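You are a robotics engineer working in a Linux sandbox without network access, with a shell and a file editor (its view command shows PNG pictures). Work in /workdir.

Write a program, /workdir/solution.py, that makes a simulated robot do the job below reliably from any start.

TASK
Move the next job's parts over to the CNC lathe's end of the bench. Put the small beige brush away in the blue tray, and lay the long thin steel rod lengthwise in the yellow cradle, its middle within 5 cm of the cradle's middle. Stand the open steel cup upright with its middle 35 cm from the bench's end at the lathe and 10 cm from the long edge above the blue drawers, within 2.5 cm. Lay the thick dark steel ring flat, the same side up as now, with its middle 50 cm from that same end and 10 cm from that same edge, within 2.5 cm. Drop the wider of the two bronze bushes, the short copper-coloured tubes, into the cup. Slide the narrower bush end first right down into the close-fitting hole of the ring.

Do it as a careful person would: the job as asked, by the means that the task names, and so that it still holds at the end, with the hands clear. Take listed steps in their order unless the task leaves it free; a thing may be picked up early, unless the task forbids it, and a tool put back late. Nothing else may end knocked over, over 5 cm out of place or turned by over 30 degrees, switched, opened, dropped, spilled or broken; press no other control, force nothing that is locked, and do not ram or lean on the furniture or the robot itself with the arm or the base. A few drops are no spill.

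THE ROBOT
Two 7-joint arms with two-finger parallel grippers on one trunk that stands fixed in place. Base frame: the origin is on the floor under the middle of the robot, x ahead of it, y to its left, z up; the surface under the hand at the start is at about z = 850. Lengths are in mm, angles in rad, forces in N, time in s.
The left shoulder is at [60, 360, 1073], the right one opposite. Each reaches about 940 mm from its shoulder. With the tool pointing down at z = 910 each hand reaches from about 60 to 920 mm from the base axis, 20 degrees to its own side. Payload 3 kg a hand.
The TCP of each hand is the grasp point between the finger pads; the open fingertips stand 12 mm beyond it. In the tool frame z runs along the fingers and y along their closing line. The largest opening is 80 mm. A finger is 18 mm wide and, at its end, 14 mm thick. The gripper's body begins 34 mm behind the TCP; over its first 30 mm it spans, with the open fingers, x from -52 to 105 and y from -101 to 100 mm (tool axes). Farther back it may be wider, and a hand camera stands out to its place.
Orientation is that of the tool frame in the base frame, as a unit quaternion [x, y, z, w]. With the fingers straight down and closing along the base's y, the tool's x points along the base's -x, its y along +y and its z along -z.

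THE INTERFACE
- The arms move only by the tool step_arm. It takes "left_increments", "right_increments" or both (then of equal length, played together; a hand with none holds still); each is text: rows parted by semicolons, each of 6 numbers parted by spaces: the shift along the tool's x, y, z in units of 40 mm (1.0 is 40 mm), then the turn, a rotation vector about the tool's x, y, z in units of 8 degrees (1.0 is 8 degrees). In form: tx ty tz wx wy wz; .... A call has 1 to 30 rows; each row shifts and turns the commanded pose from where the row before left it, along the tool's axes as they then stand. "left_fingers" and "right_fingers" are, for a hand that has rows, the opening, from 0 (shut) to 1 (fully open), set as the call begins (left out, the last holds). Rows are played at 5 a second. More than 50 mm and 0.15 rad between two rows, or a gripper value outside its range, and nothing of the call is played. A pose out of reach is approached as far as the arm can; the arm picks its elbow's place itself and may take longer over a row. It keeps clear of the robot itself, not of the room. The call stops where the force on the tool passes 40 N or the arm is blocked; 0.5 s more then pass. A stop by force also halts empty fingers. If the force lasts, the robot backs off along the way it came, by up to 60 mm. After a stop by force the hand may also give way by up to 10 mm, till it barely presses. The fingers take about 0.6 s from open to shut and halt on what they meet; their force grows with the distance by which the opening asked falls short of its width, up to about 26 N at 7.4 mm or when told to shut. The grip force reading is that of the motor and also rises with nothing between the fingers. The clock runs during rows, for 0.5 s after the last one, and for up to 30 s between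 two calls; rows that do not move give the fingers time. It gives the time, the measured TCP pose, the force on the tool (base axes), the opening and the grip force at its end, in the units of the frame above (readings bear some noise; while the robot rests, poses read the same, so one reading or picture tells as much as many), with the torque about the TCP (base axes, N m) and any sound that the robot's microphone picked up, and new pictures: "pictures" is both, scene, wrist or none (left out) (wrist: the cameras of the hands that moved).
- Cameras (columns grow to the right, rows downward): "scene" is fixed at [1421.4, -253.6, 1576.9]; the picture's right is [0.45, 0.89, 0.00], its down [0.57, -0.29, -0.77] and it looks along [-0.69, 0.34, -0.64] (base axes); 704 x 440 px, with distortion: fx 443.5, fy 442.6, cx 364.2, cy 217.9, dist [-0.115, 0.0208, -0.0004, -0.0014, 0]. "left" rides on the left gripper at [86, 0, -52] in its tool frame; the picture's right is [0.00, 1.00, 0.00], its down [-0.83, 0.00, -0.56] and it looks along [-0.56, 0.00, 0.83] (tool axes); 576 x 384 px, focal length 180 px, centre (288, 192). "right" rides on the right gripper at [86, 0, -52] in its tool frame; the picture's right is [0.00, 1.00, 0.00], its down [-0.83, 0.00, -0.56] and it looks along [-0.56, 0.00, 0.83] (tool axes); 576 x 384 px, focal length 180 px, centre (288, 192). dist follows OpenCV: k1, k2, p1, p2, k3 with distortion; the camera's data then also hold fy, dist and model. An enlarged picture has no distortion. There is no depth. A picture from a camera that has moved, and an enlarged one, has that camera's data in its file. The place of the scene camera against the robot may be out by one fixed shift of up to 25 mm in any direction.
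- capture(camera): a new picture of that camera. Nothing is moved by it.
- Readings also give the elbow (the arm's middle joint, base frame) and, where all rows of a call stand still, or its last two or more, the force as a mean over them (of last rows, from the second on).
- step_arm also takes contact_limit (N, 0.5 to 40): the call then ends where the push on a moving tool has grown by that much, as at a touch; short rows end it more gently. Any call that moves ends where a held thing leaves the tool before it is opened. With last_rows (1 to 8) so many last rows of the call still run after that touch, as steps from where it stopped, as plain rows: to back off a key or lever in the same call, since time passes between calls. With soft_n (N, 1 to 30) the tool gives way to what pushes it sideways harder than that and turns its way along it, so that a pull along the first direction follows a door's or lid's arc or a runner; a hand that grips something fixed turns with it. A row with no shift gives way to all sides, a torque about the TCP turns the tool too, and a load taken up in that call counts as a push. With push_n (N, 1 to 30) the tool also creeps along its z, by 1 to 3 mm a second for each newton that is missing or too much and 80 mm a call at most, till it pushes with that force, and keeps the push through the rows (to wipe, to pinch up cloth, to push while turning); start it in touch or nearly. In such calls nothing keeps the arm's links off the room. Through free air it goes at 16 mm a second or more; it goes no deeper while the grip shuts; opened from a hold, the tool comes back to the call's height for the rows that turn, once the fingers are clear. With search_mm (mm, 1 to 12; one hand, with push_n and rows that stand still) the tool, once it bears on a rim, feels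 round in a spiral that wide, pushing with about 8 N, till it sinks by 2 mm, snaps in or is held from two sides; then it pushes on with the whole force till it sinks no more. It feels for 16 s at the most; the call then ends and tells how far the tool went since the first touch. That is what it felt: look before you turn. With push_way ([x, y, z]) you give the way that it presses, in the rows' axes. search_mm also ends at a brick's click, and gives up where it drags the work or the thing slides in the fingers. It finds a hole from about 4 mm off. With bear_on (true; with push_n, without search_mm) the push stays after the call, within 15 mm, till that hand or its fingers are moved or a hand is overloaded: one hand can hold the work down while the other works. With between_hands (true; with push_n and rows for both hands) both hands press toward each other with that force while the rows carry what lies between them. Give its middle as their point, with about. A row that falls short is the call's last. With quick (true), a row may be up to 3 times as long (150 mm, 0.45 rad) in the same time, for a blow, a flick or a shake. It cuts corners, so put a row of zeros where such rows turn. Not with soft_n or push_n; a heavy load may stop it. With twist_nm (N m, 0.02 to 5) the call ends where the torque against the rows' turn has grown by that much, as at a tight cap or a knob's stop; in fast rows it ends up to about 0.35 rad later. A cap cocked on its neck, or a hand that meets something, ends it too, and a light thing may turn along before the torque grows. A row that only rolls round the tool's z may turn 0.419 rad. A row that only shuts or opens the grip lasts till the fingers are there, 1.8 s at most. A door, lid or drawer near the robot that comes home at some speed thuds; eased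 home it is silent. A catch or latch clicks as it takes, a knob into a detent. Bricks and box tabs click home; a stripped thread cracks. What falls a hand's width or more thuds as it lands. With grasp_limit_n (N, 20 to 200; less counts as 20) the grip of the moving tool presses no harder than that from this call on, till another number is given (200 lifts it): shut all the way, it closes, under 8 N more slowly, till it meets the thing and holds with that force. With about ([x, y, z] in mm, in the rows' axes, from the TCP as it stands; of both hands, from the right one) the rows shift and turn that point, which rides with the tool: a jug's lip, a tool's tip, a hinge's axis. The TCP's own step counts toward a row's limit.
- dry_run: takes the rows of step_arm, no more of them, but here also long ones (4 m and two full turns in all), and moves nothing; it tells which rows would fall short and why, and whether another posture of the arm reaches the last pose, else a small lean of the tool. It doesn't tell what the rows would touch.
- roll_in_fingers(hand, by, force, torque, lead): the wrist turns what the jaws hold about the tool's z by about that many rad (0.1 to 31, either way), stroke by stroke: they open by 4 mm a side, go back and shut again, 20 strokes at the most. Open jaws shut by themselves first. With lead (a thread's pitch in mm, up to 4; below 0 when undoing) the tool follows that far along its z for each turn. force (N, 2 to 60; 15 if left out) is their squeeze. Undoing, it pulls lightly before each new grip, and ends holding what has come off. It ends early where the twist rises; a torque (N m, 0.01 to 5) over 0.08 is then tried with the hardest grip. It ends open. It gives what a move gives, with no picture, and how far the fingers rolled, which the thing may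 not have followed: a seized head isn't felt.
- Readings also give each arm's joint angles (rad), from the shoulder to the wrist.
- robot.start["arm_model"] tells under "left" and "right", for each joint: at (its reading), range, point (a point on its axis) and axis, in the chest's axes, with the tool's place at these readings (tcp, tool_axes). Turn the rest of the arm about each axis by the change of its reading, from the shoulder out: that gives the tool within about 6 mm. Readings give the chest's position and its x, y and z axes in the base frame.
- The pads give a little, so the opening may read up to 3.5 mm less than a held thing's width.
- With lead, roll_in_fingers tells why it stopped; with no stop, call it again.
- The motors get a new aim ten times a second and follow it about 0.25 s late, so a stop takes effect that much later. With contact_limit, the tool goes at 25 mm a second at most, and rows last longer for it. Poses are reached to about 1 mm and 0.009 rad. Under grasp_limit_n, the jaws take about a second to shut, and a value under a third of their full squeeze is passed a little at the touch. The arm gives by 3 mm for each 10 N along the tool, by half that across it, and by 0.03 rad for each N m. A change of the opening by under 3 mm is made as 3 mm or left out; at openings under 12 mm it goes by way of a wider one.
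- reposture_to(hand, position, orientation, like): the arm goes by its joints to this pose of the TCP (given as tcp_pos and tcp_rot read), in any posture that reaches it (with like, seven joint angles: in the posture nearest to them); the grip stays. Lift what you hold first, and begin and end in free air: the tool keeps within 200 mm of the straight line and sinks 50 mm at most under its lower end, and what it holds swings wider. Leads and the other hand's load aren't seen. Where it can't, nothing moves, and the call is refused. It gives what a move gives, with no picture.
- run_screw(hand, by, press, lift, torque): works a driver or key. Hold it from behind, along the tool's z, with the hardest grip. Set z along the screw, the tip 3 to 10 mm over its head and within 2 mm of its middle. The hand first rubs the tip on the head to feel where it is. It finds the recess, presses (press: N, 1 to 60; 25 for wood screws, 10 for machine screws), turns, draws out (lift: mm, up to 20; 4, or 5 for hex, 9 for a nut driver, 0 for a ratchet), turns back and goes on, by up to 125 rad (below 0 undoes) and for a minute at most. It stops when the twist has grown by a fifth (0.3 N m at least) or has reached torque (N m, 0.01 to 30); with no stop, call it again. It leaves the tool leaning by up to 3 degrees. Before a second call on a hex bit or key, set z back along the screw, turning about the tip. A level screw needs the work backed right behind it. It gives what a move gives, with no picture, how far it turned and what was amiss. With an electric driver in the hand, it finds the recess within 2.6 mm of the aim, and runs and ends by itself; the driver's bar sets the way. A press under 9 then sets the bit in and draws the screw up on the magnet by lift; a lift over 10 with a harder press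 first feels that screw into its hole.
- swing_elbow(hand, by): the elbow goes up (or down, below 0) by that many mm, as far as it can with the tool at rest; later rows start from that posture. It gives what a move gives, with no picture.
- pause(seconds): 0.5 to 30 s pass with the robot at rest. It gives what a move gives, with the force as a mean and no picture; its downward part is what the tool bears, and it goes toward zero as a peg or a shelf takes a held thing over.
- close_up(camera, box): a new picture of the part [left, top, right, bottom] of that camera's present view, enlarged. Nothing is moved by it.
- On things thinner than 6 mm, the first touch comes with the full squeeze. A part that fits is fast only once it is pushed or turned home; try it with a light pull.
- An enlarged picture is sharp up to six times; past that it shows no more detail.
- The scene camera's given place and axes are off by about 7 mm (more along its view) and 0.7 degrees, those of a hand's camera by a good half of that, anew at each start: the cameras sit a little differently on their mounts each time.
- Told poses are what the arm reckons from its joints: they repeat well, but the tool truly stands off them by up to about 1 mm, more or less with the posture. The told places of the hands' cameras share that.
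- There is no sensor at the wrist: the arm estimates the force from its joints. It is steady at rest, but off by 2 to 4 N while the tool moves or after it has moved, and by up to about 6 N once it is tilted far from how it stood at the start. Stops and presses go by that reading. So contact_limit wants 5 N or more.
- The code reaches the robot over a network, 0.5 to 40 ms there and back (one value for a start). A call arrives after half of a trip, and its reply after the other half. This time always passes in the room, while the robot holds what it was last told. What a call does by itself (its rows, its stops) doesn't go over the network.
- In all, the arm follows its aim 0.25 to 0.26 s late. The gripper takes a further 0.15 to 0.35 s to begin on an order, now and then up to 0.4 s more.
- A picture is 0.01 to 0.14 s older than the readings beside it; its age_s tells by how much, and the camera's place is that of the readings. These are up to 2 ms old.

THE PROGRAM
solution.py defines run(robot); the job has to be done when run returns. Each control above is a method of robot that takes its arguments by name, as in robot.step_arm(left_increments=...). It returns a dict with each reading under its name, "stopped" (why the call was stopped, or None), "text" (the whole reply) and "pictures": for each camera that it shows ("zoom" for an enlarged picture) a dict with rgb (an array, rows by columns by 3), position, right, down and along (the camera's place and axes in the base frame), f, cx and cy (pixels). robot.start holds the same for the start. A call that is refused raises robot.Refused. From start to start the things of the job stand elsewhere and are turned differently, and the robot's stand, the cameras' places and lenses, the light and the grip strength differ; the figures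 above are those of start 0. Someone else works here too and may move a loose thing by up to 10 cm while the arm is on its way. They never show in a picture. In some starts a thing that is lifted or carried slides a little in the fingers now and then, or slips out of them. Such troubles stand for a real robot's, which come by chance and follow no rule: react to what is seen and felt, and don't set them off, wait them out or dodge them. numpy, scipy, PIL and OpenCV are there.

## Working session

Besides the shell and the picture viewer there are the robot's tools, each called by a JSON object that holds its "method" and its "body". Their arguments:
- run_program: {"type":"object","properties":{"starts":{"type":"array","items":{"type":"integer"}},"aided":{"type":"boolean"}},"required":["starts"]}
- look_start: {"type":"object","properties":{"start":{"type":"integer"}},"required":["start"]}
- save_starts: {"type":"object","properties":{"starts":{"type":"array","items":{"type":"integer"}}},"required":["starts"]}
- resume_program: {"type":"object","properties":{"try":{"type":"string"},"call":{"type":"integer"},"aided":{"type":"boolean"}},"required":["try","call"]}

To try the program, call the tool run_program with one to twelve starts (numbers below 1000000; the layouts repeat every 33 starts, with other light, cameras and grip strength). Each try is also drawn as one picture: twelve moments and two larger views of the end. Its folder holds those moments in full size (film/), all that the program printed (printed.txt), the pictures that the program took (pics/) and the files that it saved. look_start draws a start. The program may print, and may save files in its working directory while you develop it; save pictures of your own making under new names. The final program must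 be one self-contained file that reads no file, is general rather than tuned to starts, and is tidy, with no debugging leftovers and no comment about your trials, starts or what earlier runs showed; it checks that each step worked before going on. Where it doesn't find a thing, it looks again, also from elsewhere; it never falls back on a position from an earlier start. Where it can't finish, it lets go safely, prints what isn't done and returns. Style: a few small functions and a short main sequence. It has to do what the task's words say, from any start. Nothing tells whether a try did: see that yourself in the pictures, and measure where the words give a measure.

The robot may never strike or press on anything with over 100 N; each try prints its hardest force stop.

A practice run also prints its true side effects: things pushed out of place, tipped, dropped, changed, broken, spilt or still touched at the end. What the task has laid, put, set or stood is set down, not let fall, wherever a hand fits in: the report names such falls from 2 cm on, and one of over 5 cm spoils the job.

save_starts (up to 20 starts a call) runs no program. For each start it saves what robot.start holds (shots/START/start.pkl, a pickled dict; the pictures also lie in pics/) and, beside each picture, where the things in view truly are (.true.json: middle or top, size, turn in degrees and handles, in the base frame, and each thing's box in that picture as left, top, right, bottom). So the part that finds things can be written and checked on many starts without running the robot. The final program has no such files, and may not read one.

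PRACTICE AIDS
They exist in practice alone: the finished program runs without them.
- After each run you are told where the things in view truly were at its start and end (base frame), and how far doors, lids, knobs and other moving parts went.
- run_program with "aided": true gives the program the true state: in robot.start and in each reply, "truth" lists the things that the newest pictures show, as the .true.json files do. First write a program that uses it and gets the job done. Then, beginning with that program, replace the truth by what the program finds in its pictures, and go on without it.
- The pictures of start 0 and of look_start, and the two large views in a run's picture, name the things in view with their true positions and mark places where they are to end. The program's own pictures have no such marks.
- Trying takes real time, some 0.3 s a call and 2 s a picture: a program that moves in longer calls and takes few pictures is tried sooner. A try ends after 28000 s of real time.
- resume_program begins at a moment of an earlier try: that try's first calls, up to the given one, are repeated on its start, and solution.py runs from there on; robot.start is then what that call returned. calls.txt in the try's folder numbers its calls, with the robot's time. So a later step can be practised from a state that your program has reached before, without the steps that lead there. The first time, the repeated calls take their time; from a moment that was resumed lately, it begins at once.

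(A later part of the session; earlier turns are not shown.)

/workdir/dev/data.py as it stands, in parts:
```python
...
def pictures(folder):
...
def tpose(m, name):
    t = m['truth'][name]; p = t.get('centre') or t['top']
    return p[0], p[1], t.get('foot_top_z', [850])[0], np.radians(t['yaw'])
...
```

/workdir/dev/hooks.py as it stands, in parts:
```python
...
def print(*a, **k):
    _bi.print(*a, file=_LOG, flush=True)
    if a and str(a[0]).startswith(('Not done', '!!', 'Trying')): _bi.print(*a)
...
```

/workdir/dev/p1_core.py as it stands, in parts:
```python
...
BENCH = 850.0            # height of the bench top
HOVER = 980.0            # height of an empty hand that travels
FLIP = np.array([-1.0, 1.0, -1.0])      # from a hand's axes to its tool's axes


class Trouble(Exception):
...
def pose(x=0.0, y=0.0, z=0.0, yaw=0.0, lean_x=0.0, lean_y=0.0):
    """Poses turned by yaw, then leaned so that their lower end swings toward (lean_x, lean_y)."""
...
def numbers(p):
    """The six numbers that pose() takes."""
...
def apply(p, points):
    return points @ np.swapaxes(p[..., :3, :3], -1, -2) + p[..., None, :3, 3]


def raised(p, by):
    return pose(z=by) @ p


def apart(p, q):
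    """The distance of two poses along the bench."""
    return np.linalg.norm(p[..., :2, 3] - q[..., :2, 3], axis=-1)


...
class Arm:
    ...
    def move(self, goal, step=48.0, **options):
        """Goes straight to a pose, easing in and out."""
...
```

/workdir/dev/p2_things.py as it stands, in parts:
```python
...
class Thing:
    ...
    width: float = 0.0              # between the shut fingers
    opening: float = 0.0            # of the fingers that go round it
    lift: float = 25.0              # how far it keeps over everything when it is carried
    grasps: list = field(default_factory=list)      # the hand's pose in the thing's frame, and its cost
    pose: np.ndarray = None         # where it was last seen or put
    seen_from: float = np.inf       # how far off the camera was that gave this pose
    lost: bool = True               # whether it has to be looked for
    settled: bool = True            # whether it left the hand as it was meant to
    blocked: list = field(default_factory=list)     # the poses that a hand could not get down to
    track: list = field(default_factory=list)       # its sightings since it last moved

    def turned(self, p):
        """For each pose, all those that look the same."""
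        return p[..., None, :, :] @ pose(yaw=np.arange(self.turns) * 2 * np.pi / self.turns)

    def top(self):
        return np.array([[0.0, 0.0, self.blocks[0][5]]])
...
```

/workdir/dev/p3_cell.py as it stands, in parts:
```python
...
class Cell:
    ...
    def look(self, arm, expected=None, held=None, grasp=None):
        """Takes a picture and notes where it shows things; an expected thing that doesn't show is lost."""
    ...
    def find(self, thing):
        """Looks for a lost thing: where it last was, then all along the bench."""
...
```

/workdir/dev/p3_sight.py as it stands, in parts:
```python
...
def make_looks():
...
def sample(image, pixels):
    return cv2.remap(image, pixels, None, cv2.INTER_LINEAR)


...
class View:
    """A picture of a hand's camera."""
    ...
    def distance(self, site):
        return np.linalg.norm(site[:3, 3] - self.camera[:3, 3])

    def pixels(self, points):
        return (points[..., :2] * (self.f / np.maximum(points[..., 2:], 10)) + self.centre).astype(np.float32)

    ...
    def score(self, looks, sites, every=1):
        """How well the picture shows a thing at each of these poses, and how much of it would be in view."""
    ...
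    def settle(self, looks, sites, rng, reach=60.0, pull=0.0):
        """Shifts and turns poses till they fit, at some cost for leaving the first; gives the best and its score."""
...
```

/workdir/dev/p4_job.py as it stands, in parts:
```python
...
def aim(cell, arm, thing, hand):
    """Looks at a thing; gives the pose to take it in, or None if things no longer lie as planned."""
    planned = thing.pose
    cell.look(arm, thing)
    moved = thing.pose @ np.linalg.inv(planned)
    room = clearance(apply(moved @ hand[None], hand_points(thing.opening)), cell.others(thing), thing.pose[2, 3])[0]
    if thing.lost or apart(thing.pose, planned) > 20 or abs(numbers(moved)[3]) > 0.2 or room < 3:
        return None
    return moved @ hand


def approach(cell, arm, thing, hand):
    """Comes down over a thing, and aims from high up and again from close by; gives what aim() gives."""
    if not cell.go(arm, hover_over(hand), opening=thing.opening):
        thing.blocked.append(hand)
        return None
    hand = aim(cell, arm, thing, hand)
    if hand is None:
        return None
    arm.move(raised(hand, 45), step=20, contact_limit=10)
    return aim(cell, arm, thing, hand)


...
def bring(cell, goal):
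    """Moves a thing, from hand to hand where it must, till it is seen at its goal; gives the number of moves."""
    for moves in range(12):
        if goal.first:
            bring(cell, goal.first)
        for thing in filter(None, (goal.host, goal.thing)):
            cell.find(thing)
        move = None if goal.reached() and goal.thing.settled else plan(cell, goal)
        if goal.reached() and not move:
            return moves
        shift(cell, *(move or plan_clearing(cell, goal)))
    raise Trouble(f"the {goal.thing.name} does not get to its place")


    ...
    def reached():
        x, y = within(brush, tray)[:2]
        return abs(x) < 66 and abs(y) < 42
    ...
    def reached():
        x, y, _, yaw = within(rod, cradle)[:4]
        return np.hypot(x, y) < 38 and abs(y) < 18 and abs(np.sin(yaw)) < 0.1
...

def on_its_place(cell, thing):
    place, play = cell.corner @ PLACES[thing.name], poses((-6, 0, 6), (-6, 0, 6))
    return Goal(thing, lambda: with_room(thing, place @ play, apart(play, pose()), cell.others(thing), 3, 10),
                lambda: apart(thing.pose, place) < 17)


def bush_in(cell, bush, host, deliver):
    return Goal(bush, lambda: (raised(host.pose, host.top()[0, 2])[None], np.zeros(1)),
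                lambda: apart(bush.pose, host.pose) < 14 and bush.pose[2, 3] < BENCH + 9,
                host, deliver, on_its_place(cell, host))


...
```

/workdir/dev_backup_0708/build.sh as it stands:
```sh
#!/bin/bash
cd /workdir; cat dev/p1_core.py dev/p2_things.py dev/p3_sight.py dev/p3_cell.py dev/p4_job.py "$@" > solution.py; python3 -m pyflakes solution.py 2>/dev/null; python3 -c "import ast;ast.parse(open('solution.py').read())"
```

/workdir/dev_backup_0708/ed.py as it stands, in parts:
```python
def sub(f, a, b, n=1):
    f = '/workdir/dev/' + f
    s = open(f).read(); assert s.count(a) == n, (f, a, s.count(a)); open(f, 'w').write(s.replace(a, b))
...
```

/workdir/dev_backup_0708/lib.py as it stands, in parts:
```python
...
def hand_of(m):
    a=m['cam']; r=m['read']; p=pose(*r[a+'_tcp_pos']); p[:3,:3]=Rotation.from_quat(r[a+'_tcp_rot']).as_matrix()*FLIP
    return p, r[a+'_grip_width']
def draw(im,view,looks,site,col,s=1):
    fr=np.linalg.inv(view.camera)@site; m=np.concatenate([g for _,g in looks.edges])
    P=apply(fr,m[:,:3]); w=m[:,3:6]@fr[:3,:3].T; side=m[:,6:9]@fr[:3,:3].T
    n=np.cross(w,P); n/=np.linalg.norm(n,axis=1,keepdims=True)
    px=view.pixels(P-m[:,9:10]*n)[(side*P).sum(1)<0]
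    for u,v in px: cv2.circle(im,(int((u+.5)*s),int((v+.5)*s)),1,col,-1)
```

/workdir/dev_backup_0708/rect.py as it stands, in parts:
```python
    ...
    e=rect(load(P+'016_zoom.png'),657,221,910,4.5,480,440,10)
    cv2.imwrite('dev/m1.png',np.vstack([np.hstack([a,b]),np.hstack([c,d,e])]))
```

```bash
cd /workdir; cat dev/hooks.py dev/log.sh dev/lib.py dev/data.py dev/ed.py dev/replay.py; ls runs | tail -30
```

```text
# ---- development harness
import pickle as _pk, time as _tm, builtins as _bi
_NAMES = {"yellow cradle": "cradle", "bush tray": "tray", "small hand brush": "brush", "long drift": "rod", "steel housing": "cup",
          "ring gauge": "ring", "large bronze bush": "wide bush", "small bronze bush": "narrow bush", "bench front strip": "strip"}
_LOG = open('log.txt', 'w')
np.set_printoptions(suppress=True, linewidth=200)
def print(*a, **k):
    _bi.print(*a, file=_LOG, flush=True)
    if a and str(a[0]).startswith(('Not done', '!!', 'Trying')): _bi.print(*a)
class _Spy:
    def __init__(s, robot):
        s.r = robot; s.start = robot.start; s.Refused = robot.Refused; s.n = 0; s.meta = []; s.truth = {}; s.last = robot.start
        s.note(robot.start)
    def note(s, r):
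        for t in r.get('truth', []):
            if t['name'] in _NAMES: s.truth[_NAMES[t['name']]] = {k: t[k] for k in t if k not in ('name', 'box')}
    def __getattr__(s, name):
        f = getattr(s.r, name)
        def g(**k):
            r = f(**k); s.n += 1; s.note(r)
            if 'left_tcp_pos' in r: s.last = r
            for c, p in r.get('pictures', {}).items():
                s.meta.append(dict(n=s.n, cam=k.get('camera', c), kind=c, truth=dict(s.truth), seen=[_NAMES.get(t['name']) for t in r.get('truth', [])],
                                   read={a: b for a, b in s.last.items() if a.endswith(('_pos', '_rot', '_width'))}))
            if r.get('stopped'):
                a = 'left' if 'left_increments' in k else 'right'
                print('      [%d] stop' % s.n, r[a + '_tcp_pos'], r[a + '_ft_force'], r[a + '_grip_width'], r['stopped'][:110])
            for a in ('left', 'right'):
                j = r.get(a + '_joint angles')
                if j is not None and (a + '_increments' in k or k.get('hand') == a) and np.abs(j)[[0, 2, 4]].max() > 1.4:
                    print('      [%d] joints' % s.n, a, np.round(j, 2), np.round(r[a + '_tcp_pos']))
            if 'out of reach' in r.get('text', ''):
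                print('      [%d] short' % s.n, [l[:150] for l in r['text'].split('\n') if 'out of reach' in l])
            if name == 'step_arm':
                extra = [l for l in r['text'].split('\n') if 'sound' in l or 'heard' in l or 'thud' in l]
                if extra: print('      [%d]' % s.n, extra)
            return r
        return g
def _true(n):
    t = SPY.truth.get(n)
    if t:
        p = t.get('centre') or t['top']
        return pose(p[0], p[1], t.get('foot_top_z', [850])[0], np.radians(t['yaw'])), t.get('tilt', 0), p
    return None, 0, None
_look = Cell.look
def _look2(self, arm, expected=None, held=None, grasp=None):
    self.scores = {}
    _look(self, arm, expected, held, grasp)
    out = []
    for th in self.things.values():
        T, tilt, c = _true(th.name)
        tag = th.name[:4]
        if th is held:
            if T is not None: out.append('HELD %s tilt %s w %.1f' % ((np.linalg.inv(arm.pose) @ np.r_[c, 1] - np.linalg.inv(grasp) @ np.r_[th.top()[0] / 2, 1])[:3].round(1), tilt, arm.width))
        elif T is None:
            if th is expected: out.append('%s %s %s' % (tag.upper(), self.scores.get(th.name), numbers(th.pose)[:4].round(1)))
        elif th.pose is not None:
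            e = numbers(np.linalg.inv(T) @ th.pose); bad = np.linalg.norm(e[:3]) > 12 or (th.turns < 3 and abs(wrap(e[3] * th.turns)) > .2)
            if th is expected or bad: out.append('%s %s %s%s' % (tag.upper() if th is expected else tag, self.scores.get(th.name), e[:3 if th.turns > 2 else 4].round(1), ' tilt %s' % tilt if tilt else ''))
    print('    [%d] look %s' % (SPY.n, arm.name[0]), ' | '.join(out))
Cell.look = _look2
_note = Cell.note
def _note2(self, arm, view, thing, site, score):
    self.scores[thing.name] = round(float(score), 2); _note(self, arm, view, thing, site, score)
Cell.note = _note2
_shift, _dip = shift, dip
def shift(cell, arm, grasp, hand, goal):
    print(goal.thing.name, arm.name, 'direct' if goal.reached else 'relay', numbers(hand).round(2), numbers(grasp).round(2))
    _shift(cell, arm, grasp, hand, goal)
def dip(*a):
    d = _dip(*a); print('   slide depth', round(d, 1)); return d
_survey = Cell.survey
def _survey2(self):
    _survey(self); p = SPY.truth.get('strip', {}).get('top')
    print('corner', numbers(self.corner)[[0, 1, 3]].round(3), p and (p[0] - 123, p[1] - 700))
Cell.survey = _survey2
_run = run
def run(robot):
    global SPY
    SPY = spy = _Spy(robot)
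    t0 = _tm.time(); c0 = _tm.process_time()
    try:
        _run(spy)
    finally:
        if 'truth' in robot.start:
            spy.capture(camera='scene')
            print('END', {k: (v.get('centre') or v['top'], v['yaw'], v.get('tilt')) for k, v in spy.truth.items()})
        print('real', round(_tm.time() - t0), 'cpu', round(_tm.process_time() - c0))
        _pk.dump(spy.meta, open('meta.pkl', 'wb'))
#!/bin/bash
sed -e 's/stopped in row [0-9]* (\(.\)[a-z]* hand): /\1 /; s/the force on the tool changed by as much.*/touch/; s/; the commanded.*//' "$@" | cut -c1-${W:-200}
import sys; sys.path.insert(0,'/workdir/dev')
from data import *
exec(''.join(open('/workdir/dev/'+n).read() for n in ('p1_core.py','p2_things.py','p3_sight.py','p3_cell.py')))
np.set_printoptions(suppress=True, linewidth=200, precision=2)
def hand_of(m):
    a=m['cam']; r=m['read']; p=pose(*r[a+'_tcp_pos']); p[:3,:3]=Rotation.from_quat(r[a+'_tcp_rot']).as_matrix()*FLIP
    return p, r[a+'_grip_width']
def draw(im,view,looks,site,col,s=1):
    fr=np.linalg.inv(view.camera)@site; m=np.concatenate([g for _,g in looks.edges])
    P=apply(fr,m[:,:3]); w=m[:,3:6]@fr[:3,:3].T; side=m[:,6:9]@fr[:3,:3].T
    n=np.cross(w,P); n/=np.linalg.norm(n,axis=1,keepdims=True)
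    px=view.pixels(P-m[:,9:10]*n)[(side*P).sum(1)<0]
    for u,v in px: cv2.circle(im,(int((u+.5)*s),int((v+.5)*s)),1,col,-1)
import json, pickle, glob, os, cv2, numpy as np
from scipy.spatial.transform import Rotation
def pictures(folder):
    meta = pickle.load(open(folder + '/meta.pkl', 'rb'))
    files = [f for f in sorted(glob.glob(folder + '/pics/*.png'), key=lambda f: int(os.path.basename(f).split('_')[0])) if not os.path.basename(f).startswith('000_')]
    assert len(files) == len(meta), (folder, len(files), len(meta))
    for a, b in zip(meta[-2::-1], meta[:0:-1]):
        a['truth'] = {**b['truth'], **a['truth']}
    for f, m in zip(files, meta):
        if m['cam'] == 'scene': continue
        c = json.load(open(f[:-4] + '.json')); c['rgb'] = cv2.imread(f)[..., ::-1].copy()
        yield f, c, m
def tpose(m, name):
    t = m['truth'][name]; p = t.get('centre') or t['top']
    return p[0], p[1], t.get('foot_top_z', [850])[0], np.radians(t['yaw'])
def proj(c, P):
    q = (np.asarray(P, float) - c['position']) @ np.array([c['right'], c['down'], c['along']]).T
    return q[..., :2] / q[..., 2:] * c['f'] + [c['cx'], c['cy']]
def sub(f, a, b, n=1):
    f = '/workdir/dev/' + f
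    s = open(f).read(); assert s.count(a) == n, (f, a, s.count(a)); open(f, 'w').write(s.replace(a, b))
def span(f, a, b, new):
    f = '/workdir/dev/' + f
    s = open(f).read(); assert s.count(a) == 1, (f, a, s.count(a)); i = s.index(a); j = s.index(b, i) if b else len(s)
    open(f, 'w').write(s[:i] + new + s[j:])
import sys; sys.path.insert(0,'dev')
from lib import *
from multiprocessing import Pool
import time
cv2.setNumThreads(1)
class Fake:
    start=pickle.load(open('shots/0/start.pkl','rb'))
skip=eval(sys.argv[1])
def one(d):
    r=Fake(); cell=Cell(r); out=d[-2:]+'\n'; E=[]; t0=time.time()
    for k,(f,c,m) in enumerate(pictures(d)):
        if c['f']>200 or k in skip: continue
        arm=cell.left if m['cam']=='left' else cell.right
        arm.pose,arm.width=hand_of(m); r.capture=lambda camera:{'pictures':{camera:c}}
        seen=cell.look(arm)
        for th in seen:
            e=numbers(np.linalg.inv(pose(*tpose(m,th.name)))@th.pose)
            if np.linalg.norm(e[:3])>14 or (th.turns<3 and abs(wrap(e[3]*th.turns))>.15): out+='  %d %s %s %s\n'%(k,th.name,e[:4].round(1),cell.scores[th.name])
        tgt={6:'brush',11:'cup',12:'ring',14:'narrow bush',16:'rod'}.get(k)
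        if tgt:
            th=cell.things[tgt]; e=(np.linalg.inv(arm.pose)@th.pose)[:2,3]-(np.linalg.inv(arm.pose)@pose(*tpose(m,tgt)))[:2,3] if th.pose is not None else None
            E.append('%s %s %s'%(tgt[:4],e.round(1),cell.scores.get(tgt)))
        if k==10: out+='  missing %s\n'%[n for n,t in cell.things.items() if t.pose is None] if any(t.pose is None for t in cell.things.values()) else ''
    return out+'  '+' | '.join(E)+' t=%.0f'%(time.time()-t0)
for o in Pool(2).imap(one,sorted(glob.glob('runs/008_start*'))): print(o)
022_start101
022_start102
022_start103
022_start104
022_start105
022_start106
022_start107
022_start108
022_start109
022_start110
022_start111
022_start75
023_start112
023_start113
023_start114
023_start115
023_start116
023_start117
023_start118
023_start141
024_start132
024_start133
024_start134
024_start135
024_start138
024_start145
024_start148
024_start150
024_start151
024_start174
```

```bash
cd /workdir; ls runs/024_start132 runs/024_start132/pics | head -60; head -c 5000 runs/024_start174/printed.txt
```

```text
runs/024_start132:
calls.txt
film
film.png
log.txt
meta.pkl
pics
printed.txt
solution.py

runs/024_start132/pics:
000_left.json
000_left.png
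000_right.json
000_right.png
000_scene.json
000_scene.png
005_left.json
005_left.png
008_left.json
008_left.png
011_left.json
011_left.png
014_left.json
014_left.png
020_right.json
020_right.png
023_right.json
023_right.png
026_right.json
026_right.png
028_right.json
028_right.png
031_right.json
031_right.png
033_right.json
033_right.png
036_right.json
036_right.png
038_right.json
038_right.png
043_left.json
043_left.png
046_left.json
046_left.png
052_right.json
052_right.png
054_right.json
054_right.png
057_right.json
057_right.png
061_right.json
061_right.png
063_right.json
063_right.png
066_right.json
066_right.png
068_right.json
068_right.png
071_right.json
```

```bash
cd /workdir; dev/log.sh runs/024_start174/log.txt | head -90; echo; dev/log.sh runs/024_start132/log.txt | head -40
```

```text
    [4] look l 
    [6] look l 
    [8] look l 
    [10] look l 
    [14] look r 
    [16] look r 
    [18] look r 
corner [ 522.44  -600.       0.004] (522.0, -600.0)
brush right relay [ 792.56 -199.4   888.5    -0.05   -0.     -0.  ] [ 0.   0.  28.5  0.  -0.  -0. ]
    [22] look r BRUS 0.82 [ 0.7 -1.9  0.   0. ]
    [24] look r BRUS None [-30.1 -64.4   0.    0. ]
    [27] look r 
brush right relay [ 795.42 -139.08  888.5     0.     -0.     -0.  ] [-26.    0.   28.5   0.   -0.   -0. ]
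    [29] look r BRUS 0.82 [ 0.8 -1.9  0.   0. ]
    [31] look r BRUS 0.81 [ 1.3 -1.6  0.   0. ]
    [39] look r HELD [-1.2  1.6  0.5] tilt 0 w 35.4
      [41] stop [554.0, 62.1, 877.7] [-0.2, 0.1, 3.4] 35.4 r touch
      [42] stop [554.2, 62.0, 877.7] [0.1, 0.2, 3.3] 35.4 r touch
    [46] look r BRUS 0.82 [ 0.6 -0.8  0.   0. ]
brush left direct [561.4   69.08 877.76   0.8    0.46   0.47] [-15.15   0.    27.76   0.     0.66  -0.  ]
    [50] look l BRUS 0.82 [0.2 0.1 0.  0. ]
    [52] look l BRUS None [0.2 0.1 0.  0. ]
    [55] look l 
brush left direct [561.1   69.69 877.76   0.79   0.47   0.47] [-15.15   0.    27.76   0.     0.66  -0.  ]
    [57] look l BRUS 0.83 [-0.3 -0.2  0.   0. ]
    [59] look l BRUS None [-0.3 -0.2  0.   0. ]
    [62] look l 
brush left direct [560.74  69.63 877.76   0.79   0.47   0.47] [-15.15   0.    27.76   0.     0.66  -0.  ]
    [64] look l BRUS 0.82 [0.1 0.2 0.  0. ]
    [66] look l BRUS None [0.1 0.2 0.  0. ]
    [69] look l 
brush left direct [561.04  69.72 877.76   0.79   0.47   0.47] [-15.15   0.    27.76   0.     0.66  -0.  ]
    [71] look l BRUS 0.82 [-0.4 -0.   0.   0. ]
    [73] look l BRUS None [-0.4 -0.   0.   0. ]
    [76] look l 
brush left direct [561.29  69.89 877.76   0.79   0.47   0.47] [-15.15   0.    27.76   0.     0.66  -0.  ]
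    [78] look l BRUS 0.83 [-0.   0.2  0.   0. ]
    [80] look l BRUS None [-0.   0.2  0.   0. ]
    [83] look l 
brush left direct [560.51  70.15 877.76   0.79   0.47   0.47] [-15.15   0.    27.76   0.     0.66  -0.  ]
    [85] look l BRUS 0.82 [0.  0.1 0.  0. ]
    [87] look l BRUS 0.56 [0.  0.1 0.  0. ]
    [95] look l TRAY 0.57 [ 0.3  2.3  0.  -0. ] | HELD [ 0.1 -0.3 -0.6] tilt 0 w 35.6
    [101] look l BRUS 0.71 [ 3.9  0.8  0.  -0. ]
rod left relay [607.54 369.95 864.    -1.05  -0.    -0.  ] [-28.     0.    14.     3.14  -0.    -0.  ]
    [104] look l ROD 0.66 [-0.9 -2.1  0.   0. ]
    [106] look l ROD 0.66 [-1.  -1.8  0.   0. ]
    [114] look l HELD [-0.1 -0.2  0.1] tilt 0 w 17.6
      [116] stop [552.6, 40.2, 864.4] [-2.0, -0.9, -3.0] 17.6 l touch
      [117] stop [552.5, 40.3, 864.4] [-1.3, -0.3, -2.3] 17.6 l touch
    [121] look l ROD 0.7 [ 0.8 -0.2  0.  -0. ]
rod right direct [553.77  40.75 864.     0.78  -0.    -0.  ] [-28.   0.  14.   0.  -0.  -0.]
    [125] look r ROD 0.65 [ 0.7 -0.5  0.  -0. ]
    [127] look r ROD 0.61 [ 0.9 -0.5  0.  -0. ]
    [136] look r CRAD 0.83 [ 1.1  0.5  0.  -3.1] | HELD [ 0.3  0.5 -0.1] tilt 0 w 17.6
      [138] stop [790.3, -221.9, 873.9] [0.5, 0.5, 0.3] 17.6 r touch
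      [139] stop [790.3, -221.9, 873.9] [0.4, 0.4, 0.4] 17.6 r touch
    [143] look r ROD 0.54 [-0.8 -0.7  0.   0. ]
cup right direct [563.35 -93.18 890.5    0.52  -0.    -0.  ] [ 0.   0.  40.5  0.  -0.  -0. ]
    [145] look r CUP 0.58 [-1.3  0.7  0. ]
    [147] look r CUP 0.61 [-1.5  0.2  0. ]
    [153] look r HELD [-1.   0.5  0.1] tilt 0 w 68.4
      [155] stop [621.8, -249.2, 890.4] [-0.1, -0.1, -5.6] 68.4 r touch
      [156] stop [621.2, -249.9, 890.2] [0.6, -0.1, -5.8] 68.4 r touch
    [160] look r CUP 0.59 [-2.4  0.6  0. ]
ring left direct [672.47  26.64 869.5   -0.52  -0.    -0.  ] [  0.  -26.6  19.5   0.   -0.   -0. ]
    [164] look l RING 0.64 [-1.8 -0.   0. ]
    [166] look l RING 0.7 [-2.  -0.5  0. ]
    [172] look l HELD [ 0.  -0.9 -0.4] tilt 0 w 26.2
      [174] stop [608.2, -122.9, 869.6] [0.0, -2.2, -6.8] 26.2 l touch
      [175] stop [606.9, -122.6, 869.6] [-1.3, -1.7, -6.3] 26.2 l touch
    [179] look l RING 0.73 [-1.8  0.1  0. ]
wide bush left direct [700.84 216.83 880.36  -1.05   0.14  -0.24] [-0.96  0.   30.36  0.    0.28 -0.  ]
    [181] look l WIDE 0.82 [ 1.3 -1.3  0. ]
    [183] look l WIDE 0.78 [-0.  -1.9  0. ]
    [191] look l CUP 0.63 [-1.4 -1.2  0. ] | HELD [-1.6 -0.7  0.8] tilt 0 w 39.6
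    [196] look l WIDE 0.5 [ 1.  -1.8  0. ]
narrow bush left direct [603.44 188.29 880.    -0.26  -0.    -0.  ] [ 0.  0. 30.  0. -0. -0.]
    [198] look l NARR 0.83 [ 1.6 -0.7  0. ]
    [200] look l NARR 0.84 [ 1.7 -1.4  0. ]
    [207] look l RING 0.72 [-1.2 -0.2  0. ] | HELD [-1.3 -0.6  0.8] tilt 0 w 31.2
      [209] stop [606.2, -114.5, 908.7] [0.2, 0.5, 0.4] 31.0 l touch
      [210] stop [606.6, -114.5, 908.6] [0.0, 1.1, 0.4] 31.0 l touch
   slide depth 14.9
    [219] look l NARR 0.82 [2.7 0.2 0.5]
    [222] look l 
    [226] look r 
    [228] look r 
    [230] look r 
    [232] look r 

    [4] look l cup 0.56 [ -2.8 -12.1   0. ] | ring 0.53 [-13.2  -7.6   0. ] | wide 0.62 [-9.1  8.7  0. ]
    [6] look l cup None [ -2.8 -12.1   0. ] | wide None [-9.1  8.7  0. ]
    [8] look l 
    [10] look l 
    [14] look r tray 0.64 [  6.5 -12.2   0.   -3.1]
    [16] look r tray None [  6.5 -12.2   0.   -3.1]
    [18] look r tray None [  6.5 -12.2   0.   -3.1]
corner [ 572.    -552.109    0.   ] (572.0, -550.0)
    [22] look r tray None [  6.5 -12.2   0.   -3.1]
    [24] look r tray None [  6.5 -12.2   0.   -3.1]
    [26] look r tray None [  6.5 -12.2   0.   -3.1]
    [28] look r tray None [  6.5 -12.2   0.   -3.1]
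    [32] look l 
    [34] look l 
brush right relay [ 826.03 -145.44  888.42   -0.04    0.21   -0.01] [-13.73   0.    28.42   0.     0.21  -0.  ]
    [38] look r BRUS None [-0.2  4.1  0.   3.1]
    [40] look r 
    [42] look r 
    [45] look r 
    [47] look r 
    [49] look r 
    [51] look r 
    [53] look r 
    [57] look l 
    [59] look l 
brush right relay [ 826.08 -145.32  888.42   -0.04    0.21   -0.01] [-13.73   0.    28.42   0.     0.21  -0.  ]
    [63] look r BRUS None [-0.2  4.1  0.   3.1]
    [65] look r 
    [67] look r 
    [70] look r 
    [72] look r 
    [74] look r 
    [76] look r 
    [78] look r 
    [82] look l 
    [84] look l 
brush right relay [ 825.79 -145.18  888.42   -0.04    0.21   -0.01] [-13.73   0.    28.42   0.     0.21  -0.  ]
    [88] look r BRUS None [-0.5  4.3  0.   3.1]
    [90] look r 
    [92] look r 
```

```bash
cd /workdir; export OMP_NUM_THREADS=1 OPENBLAS_NUM_THREADS=1; cat > dev/wb_test.py <<'E'
import sys; sys.path.insert(0,'/workdir/dev')
from lib import *
looks=make_looks(); rng=np.random.default_rng(0)
d=sys.argv[1]; calls=eval(sys.argv[2]); name=sys.argv[3] if len(sys.argv)>3 else 'brush'
tints={'left':[], 'right':[]}; ims=[]
for f,c,m in pictures(d):
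    if m['n']>max(calls): break
    hand,w=hand_of(m)
    v=View(c,hand,w,np.zeros(6),tints[m['cam']])
    if m['n'] in calls:
        T=pose(*tpose(m,name)); lk=replace(looks[name],enough=.6)
        site,sc=v.settle(lk,T[None],rng,15,pull=.002)
        fr=np.linalg.inv(v.camera)@site[None]
        sp=v.pixels(apply(fr,lk.spots))
        print(m['n'],m['cam'],round(float(sc),2),'share',v.score(lk,site[None])[1],numbers(np.linalg.inv(T)@site)[:4],'col',sample(v.colours[lk.colour],sp),'free',sample(v.open,sp), 'range', v.range, v.distance(site))
        im=np.ascontiguousarray(c['rgb'][...,::-1]); im=(im*(0.6+0.4*v.open[...,None])).astype(np.uint8); draw(im,v,lk,site,(0,0,255)); ims.append(im)
while len(ims)%2: ims.append(ims[0]*0)
cv2.imwrite('dev/m1.png',np.vstack([np.hstack(ims[i:i+2]) for i in range(0,len(ims),2)]))
E
python3 dev/wb_test.py runs/024_start132 "[18,22,38,63]"; python3 dev/wb_test.py runs/024_start174 "[50,52,59,87]"
```

```text
18 right 0.68 share [0.58] [ 5.88 -2.64  0.   -0.12] col [[1. 1. 1. 1. 1. 1. 1. 1.]] free [[1. 1. 1. 1. 1. 0. 0. 0.]] range 520 386.29702080170836
22 right 0.8 share [1.] [1.48 5.68 0.   0.01] col [[1. 1. 1. 1. 1. 1. 1. 1.]] free [[1. 1. 1. 1. 1. 1. 1. 1.]] range 520 409.16979193242145
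38 right 0.77 share [1.] [-0.66  4.83  0.    0.  ] col [[1. 1. 1. 1. 1. 1. 1. 1.]] free [[1. 1. 1. 1. 1. 1. 1. 1.]] range 520 188.60491116017528
63 right 0.77 share [1.] [-0.44  4.79  0.    0.  ] col [[1. 1. 1. 1. 1. 1. 1. 1.]] free [[1. 1. 1. 1. 1. 1. 1. 1.]] range 520 187.7478050832685
50 left 0.67 share [1.] [5.45 5.34 0.   0.02] col [[1. 1. 1. 1. 1. 1. 1. 1.]] free [[1. 1. 1. 1. 1. 1. 1. 1.]] range 371.5200000000001 167.1231661993678
52 left 0.42 share [1.] [7.08 3.66 0.   0.  ] col [[1.   1.   0.99 1.   0.95 0.98 0.91 1.  ]] free [[1. 1. 1. 1. 1. 1. 1. 1.]] range 192.0 136.0303670340992
59 left 0.42 share [1.] [7.49 3.73 0.   0.  ] col [[1.   1.   0.99 1.   0.94 0.97 0.88 0.99]] free [[1. 1. 1. 1. 1. 1. 1. 1.]] range 192.0 136.12999471572513
87 left 0.41 share [1.] [7.34 3.43 0.   0.  ] col [[1.   0.98 0.99 1.   0.93 0.99 0.88 0.98]] free [[1. 1. 1. 1. 1. 1. 1. 1.]] range 191.35999999999987 136.14442654174468
```

View /workdir/dev/m1.png

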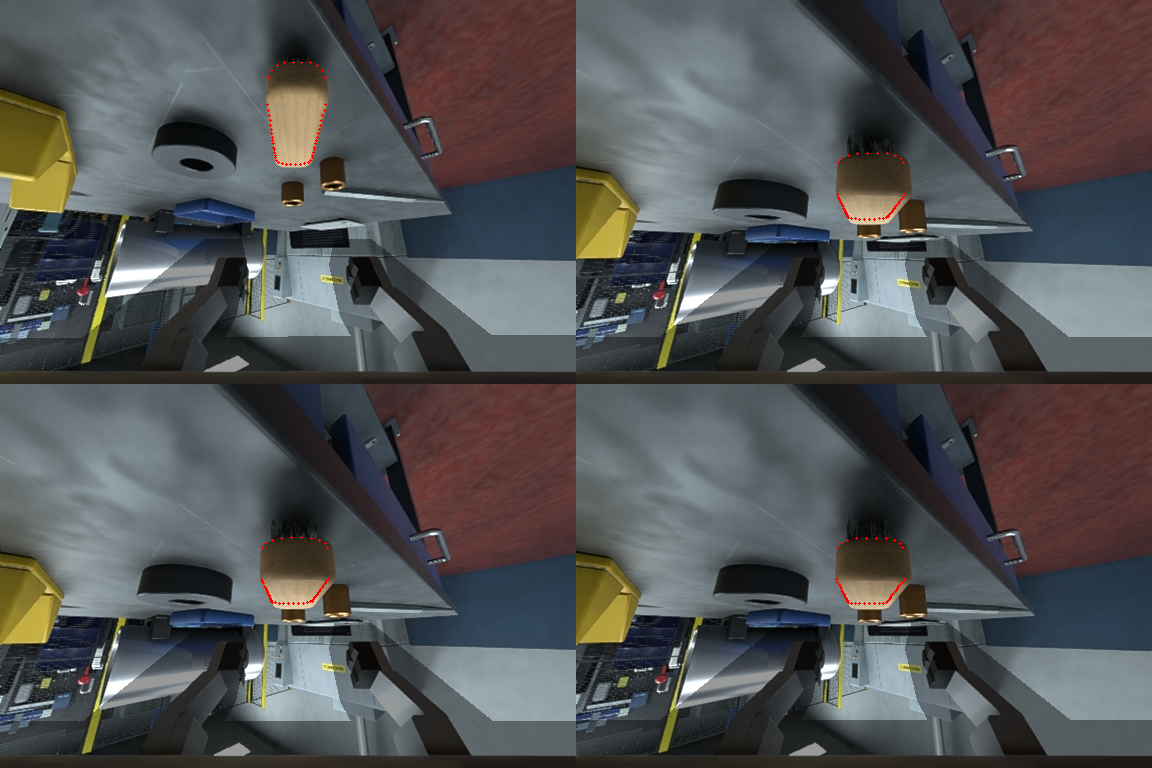

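```bash
cd /workdir; python3 - <<'E'
import sys; sys.path.insert(0,'dev')
from ed import *
sub('p4_job.py','''    cell.look(arm, thing)
    moved = thing.pose @ np.linalg.inv(planned)
''','''    cell.look(arm, thing)
    if thing.lost:
        thing.blocked.append(hand)
    moved = thing.pose @ np.linalg.inv(planned)
''')
sub('p4_job.py','''    arm.move(raised(hand, 45), step=20, contact_limit=10)
''','''    arm.move(raised(hand, max(45, BENCH + 88 - (hand @ HAND_CAMERA)[2])), step=20, contact_limit=10)
''')
sub('p1_core.py','''FLIP = np.array([-1.0, 1.0, -1.0])      # from a hand's axes to its tool's axes
''','''FLIP = np.array([-1.0, 1.0, -1.0])      # from a hand's axes to its tool's axes
HAND_CAMERA = np.array([-86.0, 0.0, 52.0, 1.0])     # its place in the hand's frame
''')
sub('p2_things.py','''# the poses that a hand could not get down to''','''# the poses of a hand that have not worked''')
sub('p4_job.py','''        if goal.first:
            bring(cell, goal.first)
        for thing in filter(None, (goal.host, goal.thing)):
            cell.find(thing)
''','''        for thing in filter(None, (goal.host, goal.thing)):
            cell.find(thing)
        if goal.first and not goal.reached():
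            bring(cell, goal.first)
''')
sub('p4_job.py','def on_its_place(cell, thing):','def on_its_place(cell, thing, tolerance=20):')
sub('p4_job.py','apart(thing.pose, place) < 17)','apart(thing.pose, place) < tolerance)')
sub('p4_job.py','on_its_place(cell, host))','on_its_place(cell, host, tolerance=14))')
E
dev/build.sh dev/hooks.py; awk 'length>120' dev/p[1-4]_*.py | grep -v truth | head
```

```text
NAMES = {"cradle": "yellow cradle", "tray": "bush tray", "brush": "small hand brush", "rod": "long drift", "cup": "steel housing",
```

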